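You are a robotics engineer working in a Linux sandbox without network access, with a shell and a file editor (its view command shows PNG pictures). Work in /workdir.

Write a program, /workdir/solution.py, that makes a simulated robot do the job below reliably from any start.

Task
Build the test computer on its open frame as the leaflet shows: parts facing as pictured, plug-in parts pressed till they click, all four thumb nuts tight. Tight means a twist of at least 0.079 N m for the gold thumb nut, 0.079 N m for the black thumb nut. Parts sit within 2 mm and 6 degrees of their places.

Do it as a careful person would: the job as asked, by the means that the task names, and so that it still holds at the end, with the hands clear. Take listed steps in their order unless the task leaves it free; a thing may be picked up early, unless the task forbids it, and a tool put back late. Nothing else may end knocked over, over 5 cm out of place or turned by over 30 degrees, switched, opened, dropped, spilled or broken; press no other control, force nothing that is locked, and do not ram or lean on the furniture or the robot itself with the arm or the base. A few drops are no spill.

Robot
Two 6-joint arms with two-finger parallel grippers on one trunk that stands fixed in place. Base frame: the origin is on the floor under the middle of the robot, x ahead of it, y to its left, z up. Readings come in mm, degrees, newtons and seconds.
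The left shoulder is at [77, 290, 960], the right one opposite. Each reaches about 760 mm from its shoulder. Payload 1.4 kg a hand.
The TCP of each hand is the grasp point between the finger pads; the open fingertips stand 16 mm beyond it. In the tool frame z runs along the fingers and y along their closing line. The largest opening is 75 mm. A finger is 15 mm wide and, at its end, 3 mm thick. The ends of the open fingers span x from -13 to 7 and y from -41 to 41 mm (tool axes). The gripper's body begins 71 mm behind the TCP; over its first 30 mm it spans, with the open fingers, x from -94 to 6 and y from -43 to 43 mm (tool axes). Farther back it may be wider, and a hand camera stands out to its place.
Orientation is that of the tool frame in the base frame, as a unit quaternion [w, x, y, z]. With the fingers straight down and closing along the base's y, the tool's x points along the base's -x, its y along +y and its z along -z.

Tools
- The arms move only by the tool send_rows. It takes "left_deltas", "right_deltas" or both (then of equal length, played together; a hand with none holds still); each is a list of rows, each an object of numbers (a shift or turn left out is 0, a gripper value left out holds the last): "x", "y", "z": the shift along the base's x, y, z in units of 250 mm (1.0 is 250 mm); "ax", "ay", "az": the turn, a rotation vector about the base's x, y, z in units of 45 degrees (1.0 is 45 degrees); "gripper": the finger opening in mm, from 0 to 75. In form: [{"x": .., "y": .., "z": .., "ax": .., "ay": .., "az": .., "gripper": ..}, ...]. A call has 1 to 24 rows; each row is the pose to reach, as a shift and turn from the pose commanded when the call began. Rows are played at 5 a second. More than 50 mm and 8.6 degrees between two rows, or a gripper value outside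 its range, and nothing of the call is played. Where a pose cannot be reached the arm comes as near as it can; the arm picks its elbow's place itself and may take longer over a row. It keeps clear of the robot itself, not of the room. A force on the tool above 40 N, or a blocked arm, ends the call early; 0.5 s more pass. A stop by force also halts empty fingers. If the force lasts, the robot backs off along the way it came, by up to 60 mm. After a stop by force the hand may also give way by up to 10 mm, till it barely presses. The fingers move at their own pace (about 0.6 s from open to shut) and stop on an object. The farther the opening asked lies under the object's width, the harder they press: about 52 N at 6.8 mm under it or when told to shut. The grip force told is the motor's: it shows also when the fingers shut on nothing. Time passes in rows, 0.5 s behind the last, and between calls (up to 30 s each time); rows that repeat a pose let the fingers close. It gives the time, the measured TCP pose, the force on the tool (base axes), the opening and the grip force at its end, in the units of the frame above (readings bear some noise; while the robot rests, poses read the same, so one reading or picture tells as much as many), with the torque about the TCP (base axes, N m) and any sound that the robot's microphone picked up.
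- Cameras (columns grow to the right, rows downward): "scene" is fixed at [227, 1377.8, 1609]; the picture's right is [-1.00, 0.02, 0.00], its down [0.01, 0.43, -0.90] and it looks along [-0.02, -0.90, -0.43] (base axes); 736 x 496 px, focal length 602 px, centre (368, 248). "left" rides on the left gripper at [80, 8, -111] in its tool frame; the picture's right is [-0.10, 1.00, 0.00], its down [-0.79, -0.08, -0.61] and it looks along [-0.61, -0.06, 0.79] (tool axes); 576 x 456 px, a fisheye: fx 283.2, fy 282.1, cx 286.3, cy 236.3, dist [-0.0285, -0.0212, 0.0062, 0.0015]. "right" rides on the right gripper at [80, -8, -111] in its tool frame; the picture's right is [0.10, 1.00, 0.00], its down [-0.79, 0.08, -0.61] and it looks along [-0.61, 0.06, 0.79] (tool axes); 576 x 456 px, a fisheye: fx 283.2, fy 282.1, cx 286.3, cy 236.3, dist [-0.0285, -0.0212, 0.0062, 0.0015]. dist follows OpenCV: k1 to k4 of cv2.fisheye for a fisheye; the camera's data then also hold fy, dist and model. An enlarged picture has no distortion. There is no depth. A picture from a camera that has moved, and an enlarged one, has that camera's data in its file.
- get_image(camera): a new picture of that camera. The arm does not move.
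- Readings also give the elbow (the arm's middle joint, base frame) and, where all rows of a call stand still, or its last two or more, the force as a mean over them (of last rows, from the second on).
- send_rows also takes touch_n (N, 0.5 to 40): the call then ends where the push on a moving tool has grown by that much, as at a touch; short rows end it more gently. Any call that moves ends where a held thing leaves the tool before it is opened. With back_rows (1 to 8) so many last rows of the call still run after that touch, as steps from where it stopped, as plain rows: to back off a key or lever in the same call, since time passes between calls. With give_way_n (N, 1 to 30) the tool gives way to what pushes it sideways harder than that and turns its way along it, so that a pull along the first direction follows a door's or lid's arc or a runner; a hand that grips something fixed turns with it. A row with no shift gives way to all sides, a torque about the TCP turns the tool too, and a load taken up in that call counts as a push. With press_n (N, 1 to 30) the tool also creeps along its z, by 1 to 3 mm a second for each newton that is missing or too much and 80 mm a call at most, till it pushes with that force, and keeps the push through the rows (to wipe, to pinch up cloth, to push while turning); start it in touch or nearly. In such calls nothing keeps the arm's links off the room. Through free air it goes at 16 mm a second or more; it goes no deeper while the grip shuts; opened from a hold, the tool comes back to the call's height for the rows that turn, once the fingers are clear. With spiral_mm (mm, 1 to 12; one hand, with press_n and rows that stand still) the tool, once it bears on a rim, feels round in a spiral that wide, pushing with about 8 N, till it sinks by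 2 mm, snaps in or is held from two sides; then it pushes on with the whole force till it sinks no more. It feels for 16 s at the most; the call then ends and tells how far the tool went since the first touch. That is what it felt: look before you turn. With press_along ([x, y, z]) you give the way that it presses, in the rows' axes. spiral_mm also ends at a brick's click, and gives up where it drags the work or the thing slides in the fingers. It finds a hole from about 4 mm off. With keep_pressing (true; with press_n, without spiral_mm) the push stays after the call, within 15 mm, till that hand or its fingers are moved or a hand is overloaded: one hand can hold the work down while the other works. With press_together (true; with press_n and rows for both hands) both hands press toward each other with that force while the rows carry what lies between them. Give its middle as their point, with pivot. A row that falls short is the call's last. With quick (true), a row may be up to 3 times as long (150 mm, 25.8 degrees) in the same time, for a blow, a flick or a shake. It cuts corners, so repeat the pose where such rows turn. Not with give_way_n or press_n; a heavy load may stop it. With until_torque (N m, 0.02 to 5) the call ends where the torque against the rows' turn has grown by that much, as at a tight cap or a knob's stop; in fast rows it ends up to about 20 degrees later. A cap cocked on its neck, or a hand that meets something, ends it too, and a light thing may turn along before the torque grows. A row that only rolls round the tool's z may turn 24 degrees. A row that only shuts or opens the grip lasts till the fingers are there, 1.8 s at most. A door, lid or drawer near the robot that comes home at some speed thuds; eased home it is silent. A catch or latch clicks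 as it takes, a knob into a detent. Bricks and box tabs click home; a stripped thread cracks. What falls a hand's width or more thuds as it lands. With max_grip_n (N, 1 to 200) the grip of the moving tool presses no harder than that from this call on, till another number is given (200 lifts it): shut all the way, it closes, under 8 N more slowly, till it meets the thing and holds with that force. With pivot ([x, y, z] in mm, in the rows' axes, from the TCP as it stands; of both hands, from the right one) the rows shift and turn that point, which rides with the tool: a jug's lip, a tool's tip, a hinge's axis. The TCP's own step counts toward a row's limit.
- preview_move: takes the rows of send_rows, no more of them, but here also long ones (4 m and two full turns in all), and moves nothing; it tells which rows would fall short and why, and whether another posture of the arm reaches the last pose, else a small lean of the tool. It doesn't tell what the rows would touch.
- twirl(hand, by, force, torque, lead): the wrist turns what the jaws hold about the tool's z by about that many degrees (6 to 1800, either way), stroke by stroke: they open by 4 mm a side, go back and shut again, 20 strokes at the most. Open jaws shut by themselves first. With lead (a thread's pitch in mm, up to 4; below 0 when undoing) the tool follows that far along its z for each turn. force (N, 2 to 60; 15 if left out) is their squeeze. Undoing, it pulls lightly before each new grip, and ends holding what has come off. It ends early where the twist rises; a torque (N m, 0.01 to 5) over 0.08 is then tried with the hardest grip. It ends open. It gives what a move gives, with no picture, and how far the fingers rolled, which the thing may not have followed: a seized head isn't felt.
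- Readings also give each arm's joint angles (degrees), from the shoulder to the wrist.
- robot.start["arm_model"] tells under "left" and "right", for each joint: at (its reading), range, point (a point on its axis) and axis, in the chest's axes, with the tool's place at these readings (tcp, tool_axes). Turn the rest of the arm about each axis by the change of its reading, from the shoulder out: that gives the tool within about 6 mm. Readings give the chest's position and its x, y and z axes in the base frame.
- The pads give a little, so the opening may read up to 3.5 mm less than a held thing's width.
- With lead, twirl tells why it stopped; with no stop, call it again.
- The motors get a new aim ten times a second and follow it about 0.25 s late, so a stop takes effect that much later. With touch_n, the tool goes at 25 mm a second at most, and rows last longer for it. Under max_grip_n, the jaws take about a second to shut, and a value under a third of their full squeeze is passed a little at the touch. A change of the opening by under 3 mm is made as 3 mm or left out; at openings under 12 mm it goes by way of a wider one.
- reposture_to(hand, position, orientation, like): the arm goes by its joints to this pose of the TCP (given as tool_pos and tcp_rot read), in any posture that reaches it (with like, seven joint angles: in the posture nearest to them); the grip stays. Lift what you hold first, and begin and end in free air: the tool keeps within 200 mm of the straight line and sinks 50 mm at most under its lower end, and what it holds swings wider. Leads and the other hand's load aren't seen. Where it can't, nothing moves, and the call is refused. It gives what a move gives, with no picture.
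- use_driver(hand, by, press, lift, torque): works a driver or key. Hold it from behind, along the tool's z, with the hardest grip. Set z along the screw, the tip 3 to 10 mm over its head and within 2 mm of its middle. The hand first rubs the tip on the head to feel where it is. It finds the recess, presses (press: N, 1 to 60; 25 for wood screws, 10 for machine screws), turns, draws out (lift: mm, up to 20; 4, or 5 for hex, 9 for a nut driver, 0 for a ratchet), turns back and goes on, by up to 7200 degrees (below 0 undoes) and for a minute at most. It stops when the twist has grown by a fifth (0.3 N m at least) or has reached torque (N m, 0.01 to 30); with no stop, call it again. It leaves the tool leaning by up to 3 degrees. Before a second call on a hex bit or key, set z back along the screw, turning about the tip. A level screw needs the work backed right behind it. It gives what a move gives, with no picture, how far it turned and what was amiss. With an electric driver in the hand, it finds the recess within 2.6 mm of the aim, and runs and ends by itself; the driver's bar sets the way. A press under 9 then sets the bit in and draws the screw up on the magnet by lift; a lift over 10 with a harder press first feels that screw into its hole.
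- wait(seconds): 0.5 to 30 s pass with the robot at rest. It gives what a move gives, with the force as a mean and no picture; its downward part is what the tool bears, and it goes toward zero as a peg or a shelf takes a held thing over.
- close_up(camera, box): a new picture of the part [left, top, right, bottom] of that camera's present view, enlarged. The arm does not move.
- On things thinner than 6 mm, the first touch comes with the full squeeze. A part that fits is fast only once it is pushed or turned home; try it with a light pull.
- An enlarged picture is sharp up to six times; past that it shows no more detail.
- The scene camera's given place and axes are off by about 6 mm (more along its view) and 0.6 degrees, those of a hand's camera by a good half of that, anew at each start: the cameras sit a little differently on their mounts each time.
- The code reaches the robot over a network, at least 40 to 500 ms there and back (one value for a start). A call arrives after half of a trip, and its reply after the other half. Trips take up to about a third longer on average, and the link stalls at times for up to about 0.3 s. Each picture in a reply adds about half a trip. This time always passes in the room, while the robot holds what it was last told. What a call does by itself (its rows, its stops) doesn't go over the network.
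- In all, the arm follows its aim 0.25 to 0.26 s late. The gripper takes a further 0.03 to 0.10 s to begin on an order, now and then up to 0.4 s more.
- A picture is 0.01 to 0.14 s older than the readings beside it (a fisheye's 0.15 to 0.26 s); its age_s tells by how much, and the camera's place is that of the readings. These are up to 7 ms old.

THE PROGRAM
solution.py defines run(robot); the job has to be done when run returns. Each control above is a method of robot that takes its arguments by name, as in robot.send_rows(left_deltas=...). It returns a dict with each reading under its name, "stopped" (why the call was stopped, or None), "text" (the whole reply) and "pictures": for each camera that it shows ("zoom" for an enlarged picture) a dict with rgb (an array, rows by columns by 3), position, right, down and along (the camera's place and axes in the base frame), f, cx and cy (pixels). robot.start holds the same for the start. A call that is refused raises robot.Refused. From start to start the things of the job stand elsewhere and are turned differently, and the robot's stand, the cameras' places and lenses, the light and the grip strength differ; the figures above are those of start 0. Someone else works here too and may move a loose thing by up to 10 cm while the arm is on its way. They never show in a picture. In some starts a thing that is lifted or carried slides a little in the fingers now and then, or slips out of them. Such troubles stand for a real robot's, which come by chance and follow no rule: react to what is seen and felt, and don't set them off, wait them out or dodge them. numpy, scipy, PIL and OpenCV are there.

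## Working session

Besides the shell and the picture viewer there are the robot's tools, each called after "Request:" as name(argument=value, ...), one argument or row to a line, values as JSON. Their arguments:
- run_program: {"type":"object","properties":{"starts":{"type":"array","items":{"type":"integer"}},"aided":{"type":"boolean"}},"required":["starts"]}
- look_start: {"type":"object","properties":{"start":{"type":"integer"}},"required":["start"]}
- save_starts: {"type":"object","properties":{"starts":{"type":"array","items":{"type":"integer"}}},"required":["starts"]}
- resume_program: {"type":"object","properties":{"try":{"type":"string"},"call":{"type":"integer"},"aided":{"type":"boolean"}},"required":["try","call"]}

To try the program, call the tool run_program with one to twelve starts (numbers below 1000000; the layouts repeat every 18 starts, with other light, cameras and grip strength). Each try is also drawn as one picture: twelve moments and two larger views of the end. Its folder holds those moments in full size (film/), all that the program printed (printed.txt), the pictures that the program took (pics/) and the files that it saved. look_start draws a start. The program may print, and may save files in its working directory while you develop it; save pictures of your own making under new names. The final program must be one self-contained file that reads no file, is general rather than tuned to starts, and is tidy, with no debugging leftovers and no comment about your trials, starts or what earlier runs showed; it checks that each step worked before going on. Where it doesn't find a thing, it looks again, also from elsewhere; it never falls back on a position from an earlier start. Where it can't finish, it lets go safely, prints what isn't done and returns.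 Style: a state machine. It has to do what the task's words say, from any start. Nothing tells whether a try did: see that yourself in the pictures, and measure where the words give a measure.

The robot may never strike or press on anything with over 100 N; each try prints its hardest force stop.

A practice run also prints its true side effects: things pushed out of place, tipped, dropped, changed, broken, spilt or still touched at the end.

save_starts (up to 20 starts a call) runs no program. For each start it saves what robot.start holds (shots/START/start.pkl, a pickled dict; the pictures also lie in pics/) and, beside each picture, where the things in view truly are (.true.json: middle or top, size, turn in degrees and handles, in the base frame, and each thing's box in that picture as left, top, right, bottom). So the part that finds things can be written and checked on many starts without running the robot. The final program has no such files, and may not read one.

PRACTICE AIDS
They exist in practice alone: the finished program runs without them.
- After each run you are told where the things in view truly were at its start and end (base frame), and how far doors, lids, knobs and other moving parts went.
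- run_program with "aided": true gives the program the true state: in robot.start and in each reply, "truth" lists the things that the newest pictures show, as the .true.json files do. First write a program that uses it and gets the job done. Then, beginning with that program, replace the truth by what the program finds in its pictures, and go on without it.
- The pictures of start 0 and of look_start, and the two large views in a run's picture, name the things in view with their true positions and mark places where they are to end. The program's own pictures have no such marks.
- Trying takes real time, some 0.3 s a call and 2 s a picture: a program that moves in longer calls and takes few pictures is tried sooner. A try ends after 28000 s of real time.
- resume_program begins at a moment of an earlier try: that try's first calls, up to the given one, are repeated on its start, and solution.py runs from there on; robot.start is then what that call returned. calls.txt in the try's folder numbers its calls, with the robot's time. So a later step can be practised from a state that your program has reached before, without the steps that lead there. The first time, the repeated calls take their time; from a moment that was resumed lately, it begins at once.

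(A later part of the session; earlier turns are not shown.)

```bash
cd /workdir && cat src/i_skills.py
```

```text
# ---------------------------------------------------------------------- goals

class Seat:
    """Where a part belongs. rim: how far above it the part meets its socket. early: how far above it to let go."""

    good_enough = 10.0

    def __init__(self, computer, name, local, rim, forces=(5,), early=0.0):
        self.computer, self.name, self.local, self.rim, self.forces, self.early = computer, name, local, rim, forces, early
        self.screwed, self.clicked, self.presses = "nut" in name, len(forces) == 1, 2

    def poses(self, kind):
        count = 24 if kind.repeats > 4 else kind.repeats
        return np.array([self.computer.pose @ self.local @ pose(axes=rz(360 * k / count)) for k in range(count)])

    def options(self, planner, thing, grasps):
        """The poses that count as seated, with the cost and finger room for each arm and grasp."""
        places = self.poses(thing.kind)
        released = np.array([raised(place, 3.5 if self.screwed else self.early) for place in places])
        relief = planner.relief(thing, extra=[(thing.shape, released[0])])
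        costs, rooms = planner.standing_costs(grasps, released, relief, 3.0, 2.0)
        if self.screwed:
            costs = np.max([np.roll(costs, steps, axis=0) for steps in range(7)], axis=0)
        return places, costs, rooms


class Aside:
    """Any free place on the bench outside a banned region."""

    good_enough = 40.0

    def __init__(self, banned):
        self.banned = banned

    def options(self, planner, thing, grasps):
        relief = planner.relief(thing)
        places = planner.bench_places(thing.kind, relief, thing.kind.stands[0], self.banned)
        costs, rooms = planner.standing_costs(grasps, places, relief)
        return places, costs + 6.0 * (places[:, 2, 2] < 0.9)[:, None, None], rooms


def seats(computer):
    """The leaflet's steps in their order."""
    def on_board(x, y, z):
        return pose(np.add(BOARD_ON_FRAME, (x, y, z)))

    x, y = CPU_AT
    firm = (6, 12, 18, 23, 27)
    steps = [("mainboard", on_board(0, 0, 0), 9.3),
             *(("gold nut", on_board(-HOLE_SPREAD, side * HOLE_SPREAD, 0), 7.7, (), 8.5) for side in (1, -1)),
             ("processor", on_board(x, y, 3.8), 2.0),
             ("contact frame", on_board(x, y, 5.9), 13.7),
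             ("heat sink", on_board(-13, 53, 1), 3.8, firm),
             *(("black nut", on_board(x, y + side * STUD_SPREAD, 12.9), 6.7, (), 6.5) for side in (1, -1)),
             ("power module", on_board(-4, -76, 1), 9.9, firm),
             *(("memory", on_board(slot, 0, 1), 5.9, firm) for slot in (-44, -63)),
             ("cooler", on_board(x, y, 7.6), 5.3, firm),
             ("fan", on_board(x + CRADLE_AT[0], y, 7.6 + CRADLE_AT[2] + 40), 18.0, (), 10.0),
             ("button", pose((-62, -99, PLATE_TOP)), 5.2, firm),
             ("drive", pose((35, -101, PLATE_TOP + 1)), 21.0, firm),
             ("card", on_board(16, 76, 1), 9.3, firm)]
    return [Seat(computer, *step) for step in steps]


# --------------------------------------------------------------------- skills

SLIDING, SLIPPED = variances((0.2, 0.05, 0.2, 0.1, 0.5, 0.1)), variances((5.0, 0.7, 5.0, 2.0, 14.0, 2.0))
STANDING, NUDGED = variances((0.1, 0.1, 0.02, 0.02, 0.02, 0.05)), variances((6.0, 6.0, 0.2, 0.1, 0.1, 3.0))
TOPPLED = variances((3.0, 3.0, 3.0, 6.0, 6.0, 5.0))
OUTLOOKS = (((400, 430, 1000), 10, 5), ((400, 150, 1000), -20, 5), ((500, 130, 990), -25, 20), ((520, 380, 990), -15, 20))
NOOKS = (((370, 300, 950), 0, -12), ((600, 220, 935), -10, 30), ((370, 150, 945), -45, -8), ((570, 70, 935), -30, 30),
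         ((400, 400, 945), 45, 0), ((600, 400, 935), 10, 30))


def settled(kind, frame, floor):
    """The resting pose into which a thing falls from a pose close to it."""
    best = None
    for rest, k in itertools.product(kind.rests, range(kind.repeats)):
        rest = rest @ pose(axes=rz(360 * k / kind.repeats))
        swing = frame[:3, :3] @ rest[:3, :3].T
        if best is None or swing[2, 2] > best[0]:
            best = swing[2, 2], pose(axes=rz(heading(swing))) @ rest
    lowest = kind.shape.corners[apply(frame, kind.shape.corners)[:, 2].argmin()]
    return shifted(best[1], np.r_[(apply(frame, lowest) - apply(best[1], lowest))[:2], floor])


class Skills:
    """What the hands can do, each with a check that it worked."""

    def __init__(self, scene):
        self.scene, self.planner, self.arms = scene, Planner(scene), scene.arms

    # ---- moving and looking

    def travel(self, arm, q):
        if self.scene.bench.local is None or not arm.oriented:
            arm.follow([q])
        else:
            arm.follow(self.planner.way(arm, q), 40.0 if arm.load is None else 30.0)

    def go(self, arm, tool):
        self.travel(arm, within_range(arm.calibration.exact(tool)))

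    def park(self, arm):
        if np.abs(arm.goal - arm.resting).max() > 1.0:
            self.travel(arm, arm.resting)

    def make_way(self, arm):
        """Sends the other arm out of the way."""
        self.park(self.arms[arm is self.arms[0]])

    def look_from(self, arm, outlook, first=False):
        (x, y, z), yaw, pitch = outlook
        mirror = arm.chain.mirror
        self.make_way(arm)
        self.travel(arm, arm.chain.joints(pose((x, y * mirror, z), hand_axes(yaw * mirror, pitch))))
        if arm.load is None and arm.opening < 70:
            arm.grip(75)
        if not arm.oriented:
            self.scene.calibrate(arm)
        if first:
            self.scene.orient(arm)
        if arm.oriented:
            self.scene.scan(arm)

    def look_over(self, point, swing=0.0):
        """Scans the surroundings of a point with the nearer hand."""
        arm = min(self.arms, key=lambda arm: norm((point - arm.chain.base)[:2]))
        way = (point - arm.chain.base) * (1, 1, 0)
        x, y, _ = arm.chain.base + unit(way) * np.clip(norm(way), 330, 500)
        yaw, pitch = math.degrees(math.atan2(way[1], way[0])) + swing, np.interp(norm(way), (420, 600), (5, 22))
        self.look_from(arm, ((max(x, 330), y * arm.chain.mirror, BENCH_TOP + 195), yaw * arm.chain.mirror, pitch))

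    def get_clear(self, arm):
        """Brings a hand up out of whatever it was at, and finds out whether it still holds its load."""
        if arm.load is not None:
            arm.grip(0)
            if arm.opening < arm.load.width - 4.5:
                self.lose(arm)
        if arm.load is None and 3 < arm.opening < 70:
            arm.grip(arm.opening + 5)
        if arm.tool[2, 3] < BENCH_TOP + 185:
            self.withdraw(arm, 45.0)

    # ---- taking and leaving

    def pick(self, move, thing):
        """Takes a thing from above, unless it turns out to lie otherwise than planned."""
        arm = move.arm
        self.make_way(arm)
        if arm.opening < 70:
            arm.grip(75)
        self.go(arm, raised(thing.pose @ move.grasp, self.headroom(thing, move.grasp)))
        if not self.find_again(arm, thing):
            return
        grasp = Grasps([move.grasp], [move.width], [0.0])
        costs, rooms = self.planner.standing_costs(grasp, thing.pose[None], self.planner.relief())
        if not np.isfinite(costs[0, self.arms.index(arm), 0]):
            return
        arm.grip(move.width + 2 * Relief.GAPS[rooms[0, 0]])
        arm.slide(raised(thing.pose @ move.grasp, 12.0))
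        self.close_on(arm, thing, move.grasp, move.width, 10.0 * UP)
        arm.slide(raised(arm.tool, 35.0), 8.0)
        self.check_hold(arm)

    def headroom(self, thing, grasp):
        """How far to raise a grasp so that the fingers are over the thing."""
        tips = apply(thing.pose @ grasp, (0, 0, TIP))
        return max(apply(thing.pose, thing.shape.corners)[:, 2].max() - tips[2] + 18.0, 35.0)

    def close_on(self, arm, thing, grasp, width, back):
        """Brings the open fingers round a thing and takes it."""
        self.pinch(arm, thing, grasp, width, back)
        held = inverse(thing.pose) @ arm.tool
        square = turn(np.degrees(np.cross(held[:3, 1], grasp[:3, 1]))) if thing.kind.repeats <= 4 else np.eye(3)
        held = pose(held[:3, 3] + grasp[:3, 1] * ((grasp[:3, 3] - held[:3, 3]) @ grasp[:3, 1]), square @ held[:3, :3])
        thing.put(inverse(held), variances((1.6, 0.5, 1.4, 1.2, 3.0, 1.2)), arm)
        arm.load, thing.width = thing, width

    def pinch(self, arm, thing, grasp, width, back):
        depth = min(1.0, 0.06 * np.ptp(thing.shape.corners, axis=0).min() + 0.3)
        for attempt in range(7):
            arm.approach(thing.pose @ grasp, back)
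            if attempt == 0 and not self.scene.look_at(arm, thing):
                raise Trouble(f"the {thing.name} is not between the fingers")
            miss = (inverse(thing.pose @ grasp) @ arm.tool)[:3, 3]
            trace("close_on miss", miss)
            if np.all(np.abs(miss) < np.array([1.5, 1.5, depth]) * (1 + 0.15 * attempt)):
                break
        arm.grip(0)
        trace("gripped", arm.opening, width)
        if not -4.0 < arm.opening - width < 2.5:
            arm.grip(width + 12)
            raise Trouble(f"the fingers shut to {arm.opening:.0f} mm on the {thing.name}")

    def check_hold(self, arm):
        thing = arm.load
        if arm.opening < thing.width - 4.5:
            raise Trouble(f"the {thing.name} slipped out of the fingers")

    def lose(self, arm):
        arm.load.forget()
        arm.load = None

    def let_go(self, arm, opening, spread=(1.0, 1.0, 1.0, 1.5, 1.5, 2.0)):
        thing, place = arm.load, arm.load.pose
        arm.grip(opening)
        thing.put(place, variances(spread))
        arm.load = None

    def put_down(self, move):
        arm, thing = move.arm, move.arm.load
        self.make_way(arm)
        self.go(arm, raised(move.place, 22.0) @ inverse(thing.local))
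        self.check_hold(arm)
        self.scene.belief.loosen(thing, SLIDING)
        self.scene.look_at(arm, thing, 0.4)
        arm.approach(raised(move.place, 4.0) @ inverse(thing.local), 10.0 * UP)
        arm.slide(raised(move.place, -2.5) @ inverse(thing.local), 2.5)
        self.ease(arm)
        self.let_go(arm, move.opening)
        thing.local = settled(thing.kind, thing.local, apply(move.place, thing.shape.corners)[:, 2].min())
        self.withdraw(arm, self.headroom(thing, inverse(thing.pose) @ arm.tool))

    def hand_over(self, move, thing):
        giver, taker, scene = thing.hand, move.arm, self.scene
        self.make_way(giver)
        self.go(giver, move.place @ inverse(thing.local))
        self.check_hold(giver)
        scene.belief.loosen(thing, SLIDING)
        scene.look_at(giver, thing, 0.4)
        taker.grip(move.opening)
        self.go(taker, thing.pose @ move.grasp @ pose((0, 0, -55)))
        if not scene.look_at(taker, thing, 0.4):
            raise Trouble(f"the {taker.side} hand does not see the {thing.name} in the other one")
        taker.slide(thing.pose @ move.grasp @ pose((0, 0, -12)))
        width = thing.width
        self.close_on(taker, thing, move.grasp, move.width, -10.0 * taker.tool[:3, 2])
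        giver.load = None
        taker.slide(taker.tool)
        giver.grip(width + 14)
        giver.slide(giver.tool @ pose((0, 0, -55)), 10.0)
        self.park(giver)
        self.check_hold(taker)

    def draw(self, move):
        """Draws the frame along by one of its studs."""
        arm, scene, frame = move.arm, self.scene, self.scene.computer
        self.make_way(arm)
        self.go(arm, raised(frame.pose @ move.grasp, 35.0))
        if not scene.look_at(arm, frame):
            frame.forget()
            raise Trouble("the frame is not where it was")
        arm.grip(move.opening)
        arm.slide(raised(frame.pose @ move.grasp, 12.0))
        self.pinch(arm, frame, move.grasp, move.width, 10.0 * UP)
        start, tips = arm.tool, (0, 0, TIP - 4)
        arm.haul(arm.line(start, shifted(start, move.shift)), 15.0 * unit(move.shift), tips)
        trace("drawn", move.shift, apply(arm.tool, tips) - apply(start, tips), gap(start, arm.tool), arm.force, arm.opening)
        arm.push(arm.tool, np.zeros(3), tips)
        shift = (apply(arm.tool, tips) - apply(start, tips)) * (1, 1, 0)
        stud = min(STUDS, key=lambda stud: norm(move.grasp[:2, 3] - stud))
        frame.put(self.planner.towed(frame.pose, stud, shift)[-1], variances((6, 6, 0.2, 0.1, 0.1, 5)))
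        arm.grip(move.opening)
        self.withdraw(arm, 60.0)
        arm.grip(75)
        if not scene.measure(arm, scene.picture(arm), frame):
            frame.forget()

    def drag(self, move, thing):
        """Slides a thing along under the fingertips."""
        arm, tips, force = move.arm, np.array([0.0, 0.0, TIP]), 4.0 if thing.shape.radius < 20 else 6.0
        self.make_way(arm)
        arm.grip(move.opening)
        self.go(arm, raised(thing.pose @ move.grasp, 30.0))
        if not self.find_again(arm, thing):
            return
        self.settle(arm, lambda: raised(thing.pose @ move.grasp, 4.0), 10.0 * UP)
        arm.slide(raised(thing.pose @ move.grasp, -1.0), 2.5)
        arm.push(arm.tool, -force * UP, tips)
        start, end = arm.tool, move.place @ move.grasp
        end[2, 3] = start[2, 3]
        arm.haul(arm.line(start, end), force * (0.45 * unit(move.shift) - UP), tips)
        trace("dragged", move.shift, apply(arm.tool, tips) - apply(start, tips), arm.force)
        arm.push(arm.tool, np.zeros(3), tips)
        self.withdraw(arm, 45.0)
        thing.put(move.place, variances((8, 8, 1.0, 1.5, 1.5, 10)))
        if not self.scene.look_at(arm, thing, 0.5):
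            thing.forget()

    def tip_up(self, move, thing):
        """Pushes the flat fan against a tray's edge and rolls it up on end over that edge."""
        arm, wall, tips = move.arm, move.place, np.array([0.0, 0.0, TIP])
        tools, forces = tipping_path(move.grasp)
        self.make_way(arm)
        arm.grip(move.opening)
        self.go(arm, raised(wall @ shifted(tools[0], (-22, 0, 0)), 40.0))
        if not self.find_again(arm, thing):
            return
        outermost = apply(inverse(wall) @ thing.pose, thing.shape.corners)[:, 0].min()
        arm.approach(wall @ shifted(tools[0], (outermost + 76.0, 0, 0)), 25.0 * UP)
        tools, forces = wall @ tools, forces @ wall[:3, :3].T
        arm.haul(arm.line(arm.tool, tools[0]), 0.5 * forces[0], tips)
        arm.push(tools[0], forces[0], tips)
        trace("against", (inverse(tools[0]) @ arm.tool)[:3, 3], arm.force)
        arm.haul([arm.calibration.exact(tool) for tool in tools], forces, tips)
        trace("tipped", (inverse(tools[-1]) @ arm.tool)[:3, 3], arm.force)
        arm.push(arm.tool, np.zeros(3), tips)
        self.withdraw(arm, 45.0)
        arm.grip(75)
        thing.put(wall @ pose((8.5, 0, 40), rz(0 if thing.pose[2, 0] > 0 else 180)), variances((3, 5, 2, 3, 5, 4), wall[:3, :3]))
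        if not self.scene.look_at(arm, thing, 0.5):
            thing.forget()

    def find_again(self, arm, thing):
        """Whether a thing on the bench still lies much as it did."""
        before = thing.pose
        self.scene.belief.loosen(thing, variances((1.0, 1.0, 0.1, 0.2, 0.2, 2.0)))
        if not self.scene.look_at(arm, thing):
            thing.forget()
        return thing.local is not None and gap(before, thing.pose)[0] < 15

    def ease(self, arm):
        arm.push(arm.tool, -2.0 * UP, apply(arm.load.local, arm.load.shape.middle), 3)

    def withdraw(self, arm, height=40.0):
        arm.slide(raised(arm.tool, height), 8.0)

    # ---- fitting

    def place(self, seat):
        return self.scene.computer.pose @ seat.local

    def miss(self, thing, seat):
        """The largest sideways error at the lower corners of a part, and their least and greatest height."""
        feet = thing.shape.corners[thing.shape.corners[:, 2] < thing.shape.low[2] + 0.5]
        if thing.kind.repeats > 4:
            feet = feet.mean(0, keepdims=True)
        errors = apply(inverse(self.place(seat)) @ thing.pose, feet) - feet
        return errors[np.hypot(errors[:, 0], errors[:, 1]).argmax(), :2], np.array([errors[:, 2].min(), errors[:, 2].max()])

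    def sight_in(self, arm, thing, seat):
        """Measures a part and the computer in one picture."""
        scene = self.scene
        points = apply(thing.pose, thing.shape.corners)
        points = np.vstack([points[points[:, 2] < points[:, 2].min() + 70], self.place(seat)[:3, 3]])
        view = scene.zoom(arm, points, 22.0) if thing.shape.radius < 100 else scene.picture(arm)
        if not self.follow(arm, view, scene.computer, STANDING, NUDGED):
            raise Trouble("the computer is not where it was")
        if not self.follow(arm, view, thing, *((SLIDING, SLIPPED) if thing.hand else (STANDING, TOPPLED))):
            raise Trouble(f"the {thing.name} is not seen where it should be")

    def follow(self, arm, view, thing, *changes):
        """Measures a thing that may have moved a little or, failing that, a good deal."""
        for change in changes:
            self.scene.belief.loosen(thing, change)
            if self.scene.measure(arm, view, thing, 0.34 if thing.hand and thing.shape.radius < 20 else 0.42):
                return True
        return False

    def hover(self, arm, thing, seat):
        """Brings a held part just over its socket."""
        for attempt in range(4):
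            arm.approach(raised(self.place(seat), seat.rim + 2.5) @ inverse(thing.local), 10.0 * UP)
            if attempt == 0:
                self.check_hold(arm)
                self.sight_in(arm, thing, seat)
            across, heights = self.miss(thing, seat)
            trace("hover", across, heights.min(), heights.max(), arm.goal - arm.posture.q)
            if norm(across) < 1.0 + 0.2 * attempt:
                return

    def lower(self, arm, thing, seat, height):
        """Aims a held part at a height over its place."""
        arm.slide(raised(self.place(seat), height) @ inverse(thing.local), 2.5)
        trace("lower", *self.miss(thing, seat), arm.force, arm.heard)

    def bear_down(self, arm, thing, seat, force):
        """Presses a held part straight down where it stands."""
        arm.push(arm.tool, -force * UP, apply(thing.local, (0, 0, thing.shape.low[2])))
        trace("bear", force, *self.miss(thing, seat), arm.force, arm.heard)

    def inside(self, thing, seat):
        across, heights = self.miss(thing, seat)
        if seat.rim < 3.0:
            return norm(across) < 1.2 and heights.max() < seat.rim + 0.3
        return norm(across) < 2.2 and heights.max() < seat.rim - min(2.2, 0.4 * seat.rim)

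    def carry_to(self, arm, thing, seat):
        self.make_way(arm)
        self.go(arm, raised(self.place(seat), seat.rim + 16.0) @ inverse(thing.local))
        self.check_hold(arm)
        self.sight_in(arm, thing, seat)

    def insert(self, arm, thing, seat):
        """Gets a held part into its socket, feeling round for it if it lands on the rim."""
        for radius in (1.5, 2.0, 2.0, 2.5, 3.0):
            self.hover(arm, thing, seat)
            self.lower(arm, thing, seat, seat.rim - 3.0)
            if not self.inside(thing, seat):
                self.bear_down(arm, thing, seat, 4.0)
            if not self.inside(thing, seat):
                foot = apply(thing.local, (0, 0, thing.shape.low[2]))
                arm.stir(raised(self.place(seat), seat.rim - 1.0) @ inverse(thing.local), radius, 4.0, foot)
                trace("stir", *self.miss(thing, seat), arm.force, arm.heard)
            if self.inside(thing, seat):
                return
        raise Trouble(f"the {thing.name} does not go into its place")

    def press_home(self, arm, thing, seat):
        """Presses a held part ever harder until it clicks."""
        for force in seat.forces:
            if not arm.clicks:
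                self.bear_down(arm, thing, seat, force)

    def fit(self, move, seat):
        """Sets a held part into its place and lets go of it."""
        arm, thing = move.arm, move.arm.load
        self.carry_to(arm, thing, seat)
        arm.clicks = 0
        self.insert(arm, thing, seat)
        self.lower(arm, thing, seat, seat.early - 1.5)
        self.press_home(arm, thing, seat)
        seat.clicked |= arm.clicks > 0
        self.ease(arm)
        self.let_go(arm, move.opening)
        self.withdraw(arm, self.headroom(thing, inverse(thing.pose) @ arm.tool))

    def press(self, thing, seat):
        """Presses a part that stands in its socket with the fingertips until it clicks."""
        arm, grasp, opening = self.planner.prod(thing)
        self.make_way(arm)
        self.go(arm, raised(thing.pose @ grasp, 25.0))
        self.sight_in(arm, thing, seat)
        arm.grip(opening)
        self.settle(arm, lambda: raised(thing.pose @ grasp, 3.0), 8.0 * UP)
        arm.clicks, tips = 0, np.array([0.0, 0.0, TIP])
        arm.slide(raised(thing.pose @ grasp, -1.0), 2.5)
        for force in (6, 14, 21, 27, 32, 35):
            if not arm.clicks:
                arm.push(arm.tool, -force * UP, tips)
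                trace("press", force, (inverse(self.place(seat)) @ arm.tool @ inverse(grasp))[:3, 3], arm.force, arm.heard)
        seat.clicked |= arm.clicks > 0
        arm.push(arm.tool, np.zeros(3), tips, 3)
        self.withdraw(arm, 25.0)
        self.scene.belief.loosen(thing, variances((0.5, 0.5, 2.0, 1.0, 1.0, 0.5)))
        return arm

    def settle(self, arm, target, back):
        """Comes to a pose again and again until the hand is close to it."""
        for attempt in range(4):
            arm.approach(target(), back)
            if norm((arm.tool - target())[:2, 3]) < 1.2 + 0.3 * attempt:
                return

    # ---- thumb nuts

    def orbit(self, arm, tool, middle, relief):
        """How far a hand can go round a vertical axis from a pose: clockwise (below zero) and the other way."""
        angles = np.arange(-240, 241, 10)
        tools = np.array([turned_about(tool, middle, rz(angle)) for angle in angles])
        q = arm.calibration.roughly(tools)
        free = (leeway(q) > 5) & np.isfinite(self.planner.reach_costs(arm, tools)) & (q[:, 2] > 38)
        free &= (relief.room(tools, np.full(len(tools), 15.0)) >= 0) & (np.abs(q[:, 5] - q[24, 5]) < np.abs(angles) + 60)
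        return angles[(angles < 0) & ~free].max(initial=-250) + 10, angles[(angles > 0) & ~free].min(initial=250) - 10

    def start_nut(self, arm, thing, seat):
        """Gets a held nut onto its stud and turns it until it holds against a light pull."""
        for _ in range(3):
            self.insert(arm, thing, seat)
            start, middle = arm.tool, thing.pose[:3, 3]
            angle = max(self.orbit(arm, raised(start, 6.0), middle, self.planner.relief())[0], -120)
            arm.spin(start, angle, 7.0, -4.0 * UP, middle)
            low = self.miss(thing, seat)[1].max()
            arm.push(arm.tool, 6.0 * UP, np.zeros(3))
            high = self.miss(thing, seat)[1].max()
            trace("start nut", angle, low, high, arm.force)
            if high < low + 1.8 and low < seat.rim - 2.0:
                self.ease(arm)
                return
            self.withdraw(arm, 12.0)
            arm.spin(arm.tool, -angle, 12.0)
        raise Trouble(f"the {thing.name} does not catch its thread")

    def strokes(self, arm, thing, seat):
        """The hand pose at the end of the longest handy stroke round a nut's place, and that stroke's angle."""
        middle, relief, best = self.place(seat)[:3, 3], self.planner.relief(thing), None
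        way = middle - arm.chain.base
        for pitch in (0, 10, 20, 30, 40):
            axes = hand_axes(math.degrees(math.atan2(way[1], way[0])), pitch)
            tool = pose(middle + UP * (seat.early + 3.0 + 0.06 * pitch) - axes[:, 2] * (TIP - 3.0), axes)
            first, last = self.orbit(arm, tool, middle, relief)
            if best is None or last - first - 1.5 * pitch > best[0]:
                best = last - first - 1.5 * pitch, turned_about(tool, middle, rz(first)), last - first
        if best[2] < 40:
            raise Trouble(f"the {arm.side} hand cannot go round the {thing.name}")
        return best[1:]

    def run_down(self, arm, thing, seat):
        """Turns a started nut stroke by stroke until the wrist feels it tight."""
        middle = self.place(seat)[:3, 3]
        end, angle = self.strokes(arm, thing, seat)
        trace("strokes", end[2, 2], angle)
        self.turn_to(arm, end, middle)
        hard = 0
        for _ in range(math.ceil(3400 / angle)):
            arm.spin(end, angle, 22.0, middle=middle, opening=21.0)
            arm.spin(turned_about(end, middle, rz(angle)), -angle, 18.0, middle=middle, opening=0.0)
            lag, torque = arm.chain.mirror * (arm.posture.q[5] - arm.aim[5]), -arm.moment @ arm.tool[:3, 2]
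            trace("stroke", lag, torque, arm.opening, (arm.tool - end)[:3, 3], arm.heard)
            if arm.opening < 10.0:
                raise Trouble(f"the {thing.name} has left its stud")
            hard = hard + 1 if lag > 1.15 or lag > 0.8 and torque > 0.1 else 0
            if hard == 2:
                return
        raise Trouble(f"the {thing.name} does not get tight")

    def turn_to(self, arm, tool, middle):
        """Takes open fingers that stand round a nut to another such pose."""
        self.withdraw(arm, 18.0)
        arm.follow([arm.calibration.exact(raised(tool, 18.0))])
        arm.approach(raised(tool, 9.0), 9.0 * UP)
        arm.slide(tool, 3.0)

    def fasten(self, move, seat):
        arm, thing = move.arm, move.arm.load
        self.carry_to(arm, thing, seat)
        self.start_nut(arm, thing, seat)
        self.let_go(arm, 21.0)
        self.run_down(arm, thing, seat)
        arm.grip(21.0)
        thing.put(self.place(seat), variances((0.3, 0.3, 1.5, 0.5, 0.5, 1.0)))
        seat.clicked = True
        self.withdraw(arm, 25.0)

    def inspect(self, arm, thing, seat):
        """Looks at a part that has been let go of. Gives its sideways error and its height over its place."""
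        arm.grip(75)
        self.sight_in(arm, thing, seat)
        across, heights = self.miss(thing, seat)
        trace("inspect", across, heights.min(), heights.max())
        return norm(across), heights.max()

    def join(self, thing, seat):
        """Makes a fitted part one with the computer."""
        computer = self.scene.computer
        computer.shape = joined([(computer.shape, pose()), (thing.shape, seat.local)])
        computer.kind = Kind(computer.shape, GREEN, 0.0, rests=[pose()])
        self.scene.things.remove(thing)
        thing.local = None
```

```bash
cd /workdir && cat src/j_job.py src/f_arm.py src/e_world.py
```

```text
# ------------------------------------------------------------------- the job

class Job:
    """The build as a state machine. Each state is a method that gives the name of the next one."""

    PATIENCE = 8

    def __init__(self, robot):
        self.robot, self.scene = robot, Scene(robot)
        self.skills = Skills(self.scene)
        self.planner, self.arms = self.skills.planner, self.scene.arms
        self.steps = seats(self.scene.computer)
        self.goal = self.thing = self.move = self.hand = self.berth = self.failed = None
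        self.pulls, self.lookouts, self.coaxings, self.start_afresh = 8, -1, 0, False
        self.state, self.troubles, self.searches, self.shunned = "survey", 0, 0, []

    def advance(self):
        try:
            self.state = getattr(self, self.state)()
        except (Trouble, self.robot.Refused) as trouble:
            print(f"Trouble in '{self.state}': {trouble}")
            self.troubles, self.failed = self.troubles + 1, self.state
            self.state = None if self.state == "finish" else "recover" if self.troubles < self.PATIENCE else "finish"

    def survey(self):
        for arm in self.arms:
            self.skills.park(arm)
        for arm, outlook in itertools.product(self.arms, OUTLOOKS):
            self.skills.look_from(arm, outlook, first=True)
        return "choose"

    def choose(self):
        """Takes up the next step of the leaflet, once the frame stands within easy reach."""
        if not self.steps:
            return "finish"
        self.goal = self.steps[0]
        if self.scene.computer.local is None or (self.searches < 3 and self.strays()):
            return "search"
        if self.lookouts < 2 * len(NOOKS) - 1 and len(self.scene.placed()) < len(self.scene.things):
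            return "search"
        if self.start_afresh and any(arm.load for arm in self.arms):
            self.goal = Aside(None)
            return self.decide([])
        self.start_afresh = False
        if self.pulls:
            return "arrange"
        things = [thing for thing in self.scene.named(self.goal.name) if thing.local is not None]
        return self.decide(things) if things else "search"

    def strays(self):
        """Where things were last that have since gone missing."""
        return [thing.last for thing in self.scene.things if thing.local is None and thing.last is not None]

    def decide(self, things):
        """Plans for the one of some things that is easiest to bring to the goal."""
        held = [arm.load for arm in self.arms if arm.load is not None]
        moves = [(self.planner.plan(thing, self.goal, self.shunned), thing) for thing in held or things]
        self.move, self.thing = min(moves, key=lambda entry: entry[0].cost if entry[0] else np.inf)
        trace("choose", self.thing.name, *((self.move.action, self.move.arm.side, self.move.cost, self.move.opening, (self.move.place @ self.move.grasp)[:3, 2], self.move.place[:3, 3]) if self.move else ()))
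        return self.move.action if self.move else "coax"

    def arrange(self):
        """Clears the way for the frame and plans the next pull at it."""
        computer = self.scene.computer
        self.berth = self.planner.berth() if self.berth is None else self.berth
        lane = self.planner.lane(self.berth, 22.0)
        things = [thing for thing in self.scene.placed() if thing is not computer and self.scene.is_loose(thing)
                  and lane.distance(apply(thing.pose, thing.shape.corners)).min() <= (-22.0 if thing.shape.radius > 40 else 0.0)]
        if gap(computer.pose, self.berth)[0] > 22.0 or any(arm.load for arm in self.arms):
            if things or any(arm.load for arm in self.arms):
                self.goal = Aside(Relief([(lane, pose()), *self.planner.reserved()]))
                return self.decide(things)
            self.move = self.planner.pull(self.berth)
            trace("pull", gap(computer.pose, self.berth), *((self.move.arm.side, self.move.shift, self.move.grasp[:3, 3]) if self.move else ()))
            if self.move is not None:
                self.pulls -= 1
                return "draw"
        self.pulls = 0
        return "choose"

    def draw(self):
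        self.skills.draw(self.move)
        return "choose"

    def search(self):
        """Looks round for what is missing: first where a thing was last, then from another place each time."""
        self.searches += 1
        if self.searches > 44:
            raise Trouble(f"no {self.goal.name} is to be seen")
        if self.strays() and self.searches % 12 in (1, 2):
            self.skills.look_over(self.strays()[0], (0, 50, -50)[self.searches % 3])
        else:
            self.lookouts += 1
            rounds, k = divmod(self.lookouts // 2, len(NOOKS + OUTLOOKS))
            (x, y, z), yaw, pitch = (NOOKS + OUTLOOKS)[k]
            self.skills.look_from(self.arms[self.lookouts % 2], ((x, y - 25 * (rounds % 3), z), yaw + 15 * (rounds % 3), pitch))
        return "choose"

    def coax(self):
        """Plans for a thing that no grasp fits."""
        self.coaxings += 1
        self.move = Coaxer(self.planner).plan(self.thing) if self.thing.hand is None and self.coaxings < 25 else None
        if self.move is None:
            raise Trouble(f"the {self.thing.name} cannot be got hold of")
        trace("coax", self.thing.name, self.move.action, self.move.arm.side, self.move.cost, self.move.opening, self.move.shift, self.move.place[:3, 3])
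        return self.move.action

    def drag(self):
        self.skills.drag(self.move, self.thing)
        return "choose"

    def tip_up(self):
        self.skills.tip_up(self.move, self.thing)
        return "choose"

    def pick(self):
        self.skills.pick(self.move, self.thing)
        return "choose"

    def put_down(self):
        self.skills.put_down(self.move)
        return "choose"

    def hand_over(self):
        self.skills.hand_over(self.move, self.thing)
        return "choose"

    def deliver(self):
        if isinstance(self.goal, Aside):
            return "put_down"
        self.goal.local, self.hand = inverse(self.scene.computer.pose) @ self.move.place, self.move.arm
        (self.skills.fasten if self.goal.screwed else self.skills.fit)(self.move, self.goal)
        return "check"

    def check(self):
        across, height = self.skills.inspect(self.hand, self.thing, self.goal)
        if not self.goal.clicked and across < 2.5 and height < self.goal.rim and self.goal.presses:
            return "press"
        if across > 2.0 or height > 2.0:
            raise Trouble(f"the {self.thing.name} does not sit right")
        self.skills.join(self.thing, self.goal)
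        self.steps.pop(0)
        self.troubles, self.searches, self.coaxings, self.shunned = 0, 0, 0, []
        return "choose"

    def press(self):
        self.goal.presses -= 1
        self.hand = self.skills.press(self.thing, self.goal)
        return "check"

    def recover(self):
        """Gets the hands clear and has the next try go another way."""
        if self.move is not None and self.failed in ("pick", "hand_over", "draw"):
            self.shunned.append((self.move.arm, self.move.grasp))
        for arm in self.arms:
            self.skills.get_clear(arm)
        self.start_afresh = self.troubles % 2 == 0
        return "choose"

    def finish(self):
        for step in self.steps:
            print(f"Not done: the {step.name}")
        for arm in self.arms:
            self.skills.park(arm)


def run(robot):
    job = Job(robot)
    while job.state is not None:
        job.advance()


# ---------------------------------------------------------------------- arms

class Trouble(Exception):
    """A step did not go as it should."""


class Arm:
    """One arm. Poses given to it are true ones: it allows for calibration, friction, load and soft joints."""

    STIFFNESS = np.array([80.0, 80.0, 80.0, 10.0, 10.0, 10.0]) * 1000 * np.pi / 180
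    LAG = np.array([0.25, 0.75, 0.6, 0.55, 0.45, 0.33])
    RUN_UP = np.array([0.35, 0.8, 0.8, 0.8, 0.7, 0.7])

    def __init__(self, robot, side, belief):
        self.robot, self.side, self.chain = robot, side, Chain(side)
        self.posture, self.clicks = Posture(np.zeros(6), np.zeros(6)), 0
        self.note(robot.start)
        self.aim = self.posture.q.copy()
        self.lens = View(robot.start["pictures"][side])
        self.calibration = Calibration(self.chain, inverse(self.chain.tool(self.aim)) @ self.lens.read, belief)
        self.leads = np.array([-self.LAG, self.LAG])
        self.resting = self.chain.joints(pose((350, 430 * self.chain.mirror, 1000), hand_axes(10 * self.chain.mirror, 8)))
        self.goal, self.load, self.gain, self.oriented = self.aim.copy(), None, np.ones(3), False

    @property
    def tool(self):
        return self.calibration.tool(self.posture)

    @property
    def eye(self):
        return self.calibration.eye(self.posture)

    def note(self, reply):
        w, x, y, z = reply[self.side + "_tcp_rot"]
        self.posture.q = self.chain.joints(pose(reply[self.side + "_tool_pos"], Rotation.from_quat((x, y, z, w)).as_matrix()))
        self.opening, self.force = reply[self.side + "_gripper_width"], np.array(reply[self.side + "_ft_force"])
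        self.moment = np.array(reply[self.side + "_moment"])
        self.reply, self.heard = reply, " ".join(line for line in reply["text"].splitlines() if line.startswith("heard"))
        self.clicks += "click" in self.heard or "snap" in self.heard

    def picture(self, box=None):
        if box is None:
            picture = self.robot.get_image(camera=self.side)["pictures"][self.side]
        else:
            picture = self.robot.close_up(camera=self.side, box=[float(edge) for edge in box])["pictures"]["zoom"]
        view = View(picture, gain=self.gain)
        self.posture.q = self.chain.joints(view.read @ inverse(self.calibration.mount))
        self.calibration.wander(1.0)
        view.eye = self.eye
        return view

    def yielding(self, q, force, point):
        """Degrees that the joints give way to a force at a point in the tool frame."""
        points, hinges, tool = self.chain.links(q)
        return (np.cross(apply(tool, point) - points, force) * hinges).sum(1) / self.STIFFNESS

    def command(self, q, way):
        """The joint command under which the arm stops at q when it comes from a given side."""
        aim = q + self.leads.mean(0) + way * (self.leads[1] - self.leads[0]) / 2
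        if self.load is not None:
            aim = aim + self.yielding(q, UP * self.load.kind.weight, apply(self.load.local, self.load.kind.centre))
        return aim

    def play(self, aims, opening=None, **options):
        """Sends joint commands as rows."""
        aims = [np.clip(aim, np.maximum(JOINT_LOW, (-180, -180, 16, -180, -180, -180)) + 0.1, JOINT_HIGH - 0.1) for aim in aims]
        while aims:
            part, aims, start = aims[:24], aims[24:], self.chain.tool(self.aim)
            steps = [np.r_[(tool[:3, 3] - start[:3, 3]) / 250, turn_of(tool[:3, :3] @ start[:3, :3].T) / 45]
                     for tool in map(self.chain.tool, part)]
            rows = [dict(zip(("x", "y", "z", "ax", "ay", "az"), map(float, step))) for step in steps]
            if opening is not None:
                rows[0]["gripper"] = opening
            self.note(self.robot.send_rows(**{self.side + "_deltas": rows}, **options))
            self.calibration.wander(np.abs(part[-1] - self.aim).max())
            for aim in part:
                self.posture.trend = np.clip(self.posture.trend + (aim - self.aim) / self.LAG, -1, 1)
                self.aim = aim
            if self.reply["stopped"] or "out of reach" in self.reply["text"]:
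                reason = self.reply["stopped"] or "out of reach"
                self.relax()
                raise Trouble(f"the {self.side} arm was stopped: {reason}")

    def relax(self):
        """Makes the present pose the commanded one."""
        self.aim, self.goal = self.posture.q.copy(), self.posture.q.copy()
        tool = self.chain.tool(self.aim)
        x, y, z, w = Rotation.from_matrix(tool[:3, :3]).as_quat()
        self.note(self.robot.reposture_to(hand=self.side, position=tool[:3, 3].tolist(), orientation=[w, x, y, z]))

    def timed(self, aims, speed):
        """Rows along a string of commands that start and end gently. speed: millimetres a row at the most."""
        aims = np.array([self.aim, *aims])
        shares = np.linspace(0, 1, 9)[1:, None]
        fine = np.vstack([aims[:1], *(a + shares * (b - a) for a, b in zip(aims, aims[1:]))])
        tools = [self.chain.tool(q) for q in fine]
        steps = [gap(a, b) for a, b in zip(tools, tools[1:])]
        clock = np.cumsum([0.0] + [max(far / speed, wide / min(7.5, speed / 3)) + 1e-9 for far, wide in steps])
        count = math.ceil(clock[-1]) + 2
        pace = np.minimum(np.minimum(np.arange(1, count + 1), np.arange(count, 0, -1)), 3.0)
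        pace = np.full(count, 1.0) if count < 5 else pace
        while clock[-1] * pace.max() / pace.sum() > 1.0:
            pace = np.insert(pace, len(pace) // 2, pace.max())
        moments = np.cumsum(pace) / pace.sum() * clock[-1]
        rows = np.stack([np.interp(moments, clock, joint) for joint in fine.T], 1)
        return [*rows, rows[-1]]

    def commands(self, path):
        """Commands for a string of joint positions, each leading in the direction in which the joint moves."""
        aims, way, last = [], self.posture.trend, self.goal
        for q in path:
            way = np.clip(way + (q - last) / 0.1, -1, 1)
            aims.append(self.command(q, way))
            last = q
        return aims

    def follow(self, path, speed=40.0):
        self.play(self.timed(self.commands(path), speed))
        self.goal = path[-1]

    def line(self, start, end):
        """Joint positions along the straight way between two poses."""
        count = math.ceil(max(gap(start, end)) / 8) + 1
        path = [self.calibration.exact(blend(start, end, share)) for share in np.linspace(0, 1, count + 1)[1:]]
        return [within_range(q) for q in path]

    def slide(self, tool, speed=12.0):
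        self.follow(self.line(self.tool, tool), speed)

    def approach(self, tool, back):
        """Comes to a pose from a little way back, with every joint running up from a known side."""
        start = within_range(self.calibration.exact(shifted(tool, back)))
        step = self.calibration.exact(tool) - start
        way = np.where(np.abs(step) > 0.15, np.sign(step), (1, 1, 1, 1, 1, self.chain.mirror))
        q = self.calibration.exact(tool, way)
        behind = q - way * np.maximum(np.abs(step), self.RUN_UP)
        first, second, last = self.command(behind, -way), self.command(behind, way), self.command(q, way)
        count = max(4, math.ceil(norm(back) / 6))
        rows = self.timed([first], 15.0) + [second + (last - second) * share for share in np.linspace(0, 1, count + 1)]
        self.play([*rows, last])
        self.goal, side = q, (way > 0).astype(int)
        effect = self.chain.jacobian(q) * np.repeat((1.0, 2.5), 3)[:, None]
        miss = np.clip(np.linalg.solve(effect.T @ effect + 0.8 * np.eye(6), effect.T @ effect @ (q - self.posture.q)), -1, 1)
        self.leads[side, np.arange(6)] += 0.5 * miss
        self.leads[1 - side, np.arange(6)] += 0.2 * miss
        self.leads = np.clip(self.leads, [-2.4 * self.LAG, 0 * self.LAG], [0 * self.LAG, 2.4 * self.LAG])

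    def push(self, tool, force, point, rows=5):
        """Aims at a pose and leans toward it with a force that acts at a point in the tool frame."""
        q = self.calibration.exact(tool)
        aim = self.command(q, np.zeros(6)) + self.yielding(q, force, point)
        self.play([self.aim + (aim - self.aim) * share for share in (*np.linspace(0, 1, rows + 1)[1:], 1.0)])
        self.goal = self.posture.q.copy()

    def haul(self, path, force, point):
        """Moves along joint positions against a force."""
        forces = np.broadcast_to(force, (len(path), 3))
        aims = [aim + self.yielding(q, load, point) for aim, q, load in zip(self.commands(path), path, forces)]
        self.play(self.timed(aims, 6.0))
        self.goal = self.posture.q.copy()

    def stir(self, tool, radius, force, point):
        """Presses down at a pose while going round it in ever smaller circles."""
        angles = np.radians(np.arange(0, 22 * 50, 50))
        ways = np.c_[np.cos(angles), np.sin(angles), 0 * angles]
        sizes = np.linspace(1.0, 0.25, len(ways))
        path = [self.calibration.exact(shifted(tool, radius * size * way)) for size, way in zip(sizes, ways)]
        forces = [force * (0.25 * size * np.cross(UP, way) - UP) for size, way in zip(sizes, ways)]
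        aims = [aim + self.yielding(q, load, point) for aim, q, load in zip(self.commands(path), path, forces)]
        q = self.calibration.exact(tool)
        self.play([*aims, *[self.command(q, np.zeros(6)) + self.yielding(q, -force * UP, point)] * 2])
        self.goal = self.posture.q.copy()

    def spin(self, tool, angle, step, force=np.zeros(3), middle=None, opening=None):
        """Turns the hand from a pose about a vertical axis, by so many degrees a row, after setting the fingers."""
        count, middle = math.ceil(abs(angle) / step), tool[:3, 3] if middle is None else middle
        shares = np.r_[0.5, np.arange(1.5, count + 1), count + 1] / (count + 1)
        path = [self.calibration.exact(turned_about(tool, middle, rz(angle * share))) for share in shares]
        aims = [aim + self.yielding(q, force, np.zeros(3)) for aim, q in zip(self.commands(path), path)]
        self.play([self.aim] * (opening is not None) + [*aims, aims[-1]], opening, quick=step > 7)
        self.goal = path[-1]

    def grip(self, opening):
        self.note(self.robot.send_rows(**{self.side + "_deltas": [{"gripper": float(np.clip(opening, 0, 75))}] * 2}))


def within_range(q):
    return np.clip(q, np.maximum(JOINT_LOW, (-180, -180, 18, -180, -180, -180)), JOINT_HIGH)


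# ------------------------------------------------------- what is known, and how well

class Belief:
    """A Kalman filter over the arms' calibration and the poses of all things."""

    def __init__(self):
        self.covariance = np.zeros((0, 0))
        self.members = []

    def enrol(self, member, covariance):
        size = len(self.covariance)
        member.slot = slice(size, size + len(covariance))
        self.covariance = np.pad(self.covariance, (0, len(covariance)))
        self.members.append(member)
        self.reset(member, covariance)

    def reset(self, member, covariance):
        self.covariance[member.slot] = self.covariance[:, member.slot] = 0.0
        self.covariance[member.slot, member.slot] = covariance

    def loosen(self, member, covariance):
        self.covariance[member.slot, member.slot] += covariance

    def rows(self, member, block):
        result = np.zeros((len(block), len(self.covariance)))
        result[:, member.slot] = block
        return result

    def doubt(self, rows):
        return rows @ self.covariance @ rows.T

    def learn(self, rows, prior, value, posterior):
        """Takes in what has been learnt of a quantity: its prior covariance, its value and its new covariance."""
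        gain = np.linalg.solve(prior, rows @ self.covariance).T
        change = gain @ value
        for member in self.members:
            member.correct(change[member.slot])
        self.covariance -= gain @ (prior - posterior) @ gain.T
        self.covariance = (self.covariance + self.covariance.T) / 2

    def tie(self, rows, covariance):
        """Takes in that a quantity is as expected, to within a covariance."""
        prior = self.doubt(rows) + covariance
        self.learn(rows, prior, np.zeros(len(rows)), np.zeros_like(prior))


class Posture:
    """Joint readings and the direction in which each joint moved last."""

    def __init__(self, q, trend):
        self.q, self.trend = np.array(q, float), np.array(trend, float)


class Calibration:
    """Where a hand and its camera truly are for given joint readings."""

    STAND, JOINTS, DRIFT, MOUNT = slice(0, 6), slice(6, 36), slice(30, 36), slice(36, 42)
    WANDER = np.array([0.07, 0.1, 0.12, 0.25, 0.2, 0.2])
    SPREAD = np.concatenate([(1.0, 1.0, 2.0, 0.15, 0.15, 0.15), (0.5, 0.8, 1.5, 3.0, 1.8, 2.0),
                             (0.2, 0.4, 0.3, 0.6, 1.2, 0.3), (0.01, 0.6, 1.0, 3.0, 5.0, 12.0),
                             (0.08, 0.05, 0.03, 0.05, 0.06, 0.05), WANDER, (3.0, 3.0, 3.5, 0.35, 0.35, 0.5)])
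    USUAL = np.array([0.0, 30.0, 80.0, 50.0, 90.0, 0.0])

    def __init__(self, chain, mount, belief):
        self.chain, self.mount, self.belief = chain, mount, belief
        self.values = np.zeros(len(self.SPREAD))
        belief.enrol(self, np.diag(self.SPREAD ** 2))

    def correct(self, change):
        self.values = self.values + change

    def terms(self, posture):
        """Each joint's error is made of an offset, a scale error, sag, backlash and a slow drift."""
        points, hinges, tool = self.chain.links(posture.q)
        weight = (np.cross(UP, apply(tool, (-35.0, 0.0, -95.0)) - points) * hinges).sum(1) / 300
        return np.hstack([np.eye(6), np.diag((posture.q - self.USUAL) / 50), np.diag(weight),
                          np.diag(posture.trend), np.eye(6)])

    def stand(self):
        return twisted(np.eye(4), self.chain.base, self.values[self.STAND])

    def errors(self, posture):
        return self.terms(posture) @ self.values[self.JOINTS]

    def tool(self, posture):
        return self.stand() @ self.chain.tool(posture.q + self.errors(posture))

    def eye(self, posture):
        return self.tool(posture) @ twisted(self.mount, self.mount[:3, 3], self.values[self.MOUNT])

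    def tool_rows(self, posture, point):
        """How the hand's twist about a point depends on the filter's state."""
        points, hinges, _ = self.chain.links(posture.q + self.errors(posture))
        points, hinges = apply(self.stand(), points), hinges @ self.stand()[:3, :3].T
        block = np.zeros((6, len(self.values)))
        block[:, self.STAND] = lever(pose(points[0]), point)
        block[:, self.JOINTS] = np.vstack([np.radians(np.cross(hinges, point - points)).T, hinges.T]) @ self.terms(posture)
        return self.belief.rows(self, block)

    def eye_rows(self, posture, point):
        rows = self.tool_rows(posture, point)
        rows[:, self.slot][:, self.MOUNT] = lever(pose(self.eye(posture)[:3, 3], self.tool(posture)[:3, :3]), point)
        return rows

    def wander(self, distance):
        """Lets the drift forget itself over a distance (degrees) that the joints have moved."""
        keep = math.exp(-distance / 60.0)
        index = np.arange(self.slot.start, self.slot.stop)[self.DRIFT]
        covariance = self.belief.covariance
        covariance[index] *= keep
        covariance[:, index] *= keep
        covariance[index, index] += (1 - keep ** 2) * self.WANDER ** 2
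        self.values[self.DRIFT] *= keep

    def exact(self, tool, trend=np.zeros(6)):
        """Joint readings at which the hand truly has a pose."""
        true = q = self.chain.joints(inverse(self.stand()) @ tool)
        for _ in range(3):
            q = true - self.errors(Posture(q, trend))
        return q

    def roughly(self, tools):
        """Joint readings, to about a degree, for many true poses."""
        true = self.chain.joints(inverse(self.stand()) @ tools)
        offsets, scales = self.values[self.JOINTS].reshape(5, 6)[:2]
        q = true - offsets - scales * (true - self.USUAL) / 50
        q[..., 2] = np.minimum(q[..., 2], 19.0 + 4.0 * (true[..., 2] - 14.5))
        return q

    def leeway(self, tools):
        return leeway(self.roughly(tools))


class Thing:
    """A thing on the bench or in a hand. Its pose is kept in the world, or in the tool frame while it is held."""

    def __init__(self, name, kind, belief):
        self.name, self.kind, self.shape, self.belief = name, kind, kind.shape, belief
        self.local, self.hand, self.width, self.seen, self.last = None, None, 0.0, False, None
        belief.enrol(self, np.zeros((6, 6)))

    @property
    def pose(self):
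        return self.local if self.hand is None else self.hand.tool @ self.local

    @property
    def middle(self):
        return apply(self.pose, self.shape.middle)

    def put(self, local, covariance, hand=None):
        self.local, self.hand = local, hand
        self.belief.reset(self, covariance)

    def forget(self):
        self.last, self.local, self.hand, self.seen = self.middle, None, None, False

    def correct(self, change):
        if self.local is not None:
            self.local = twisted(self.local, apply(self.local, self.shape.middle), change)

    def rows(self, point):
        """How the thing's twist about a point depends on the filter's state."""
        if self.hand is None:
            return self.belief.rows(self, lever(pose(self.middle), point))
        own = self.belief.rows(self, lever(pose(self.middle, self.hand.tool[:3, :3]), point))
        return own + self.hand.calibration.tool_rows(self.hand.posture, point)
```

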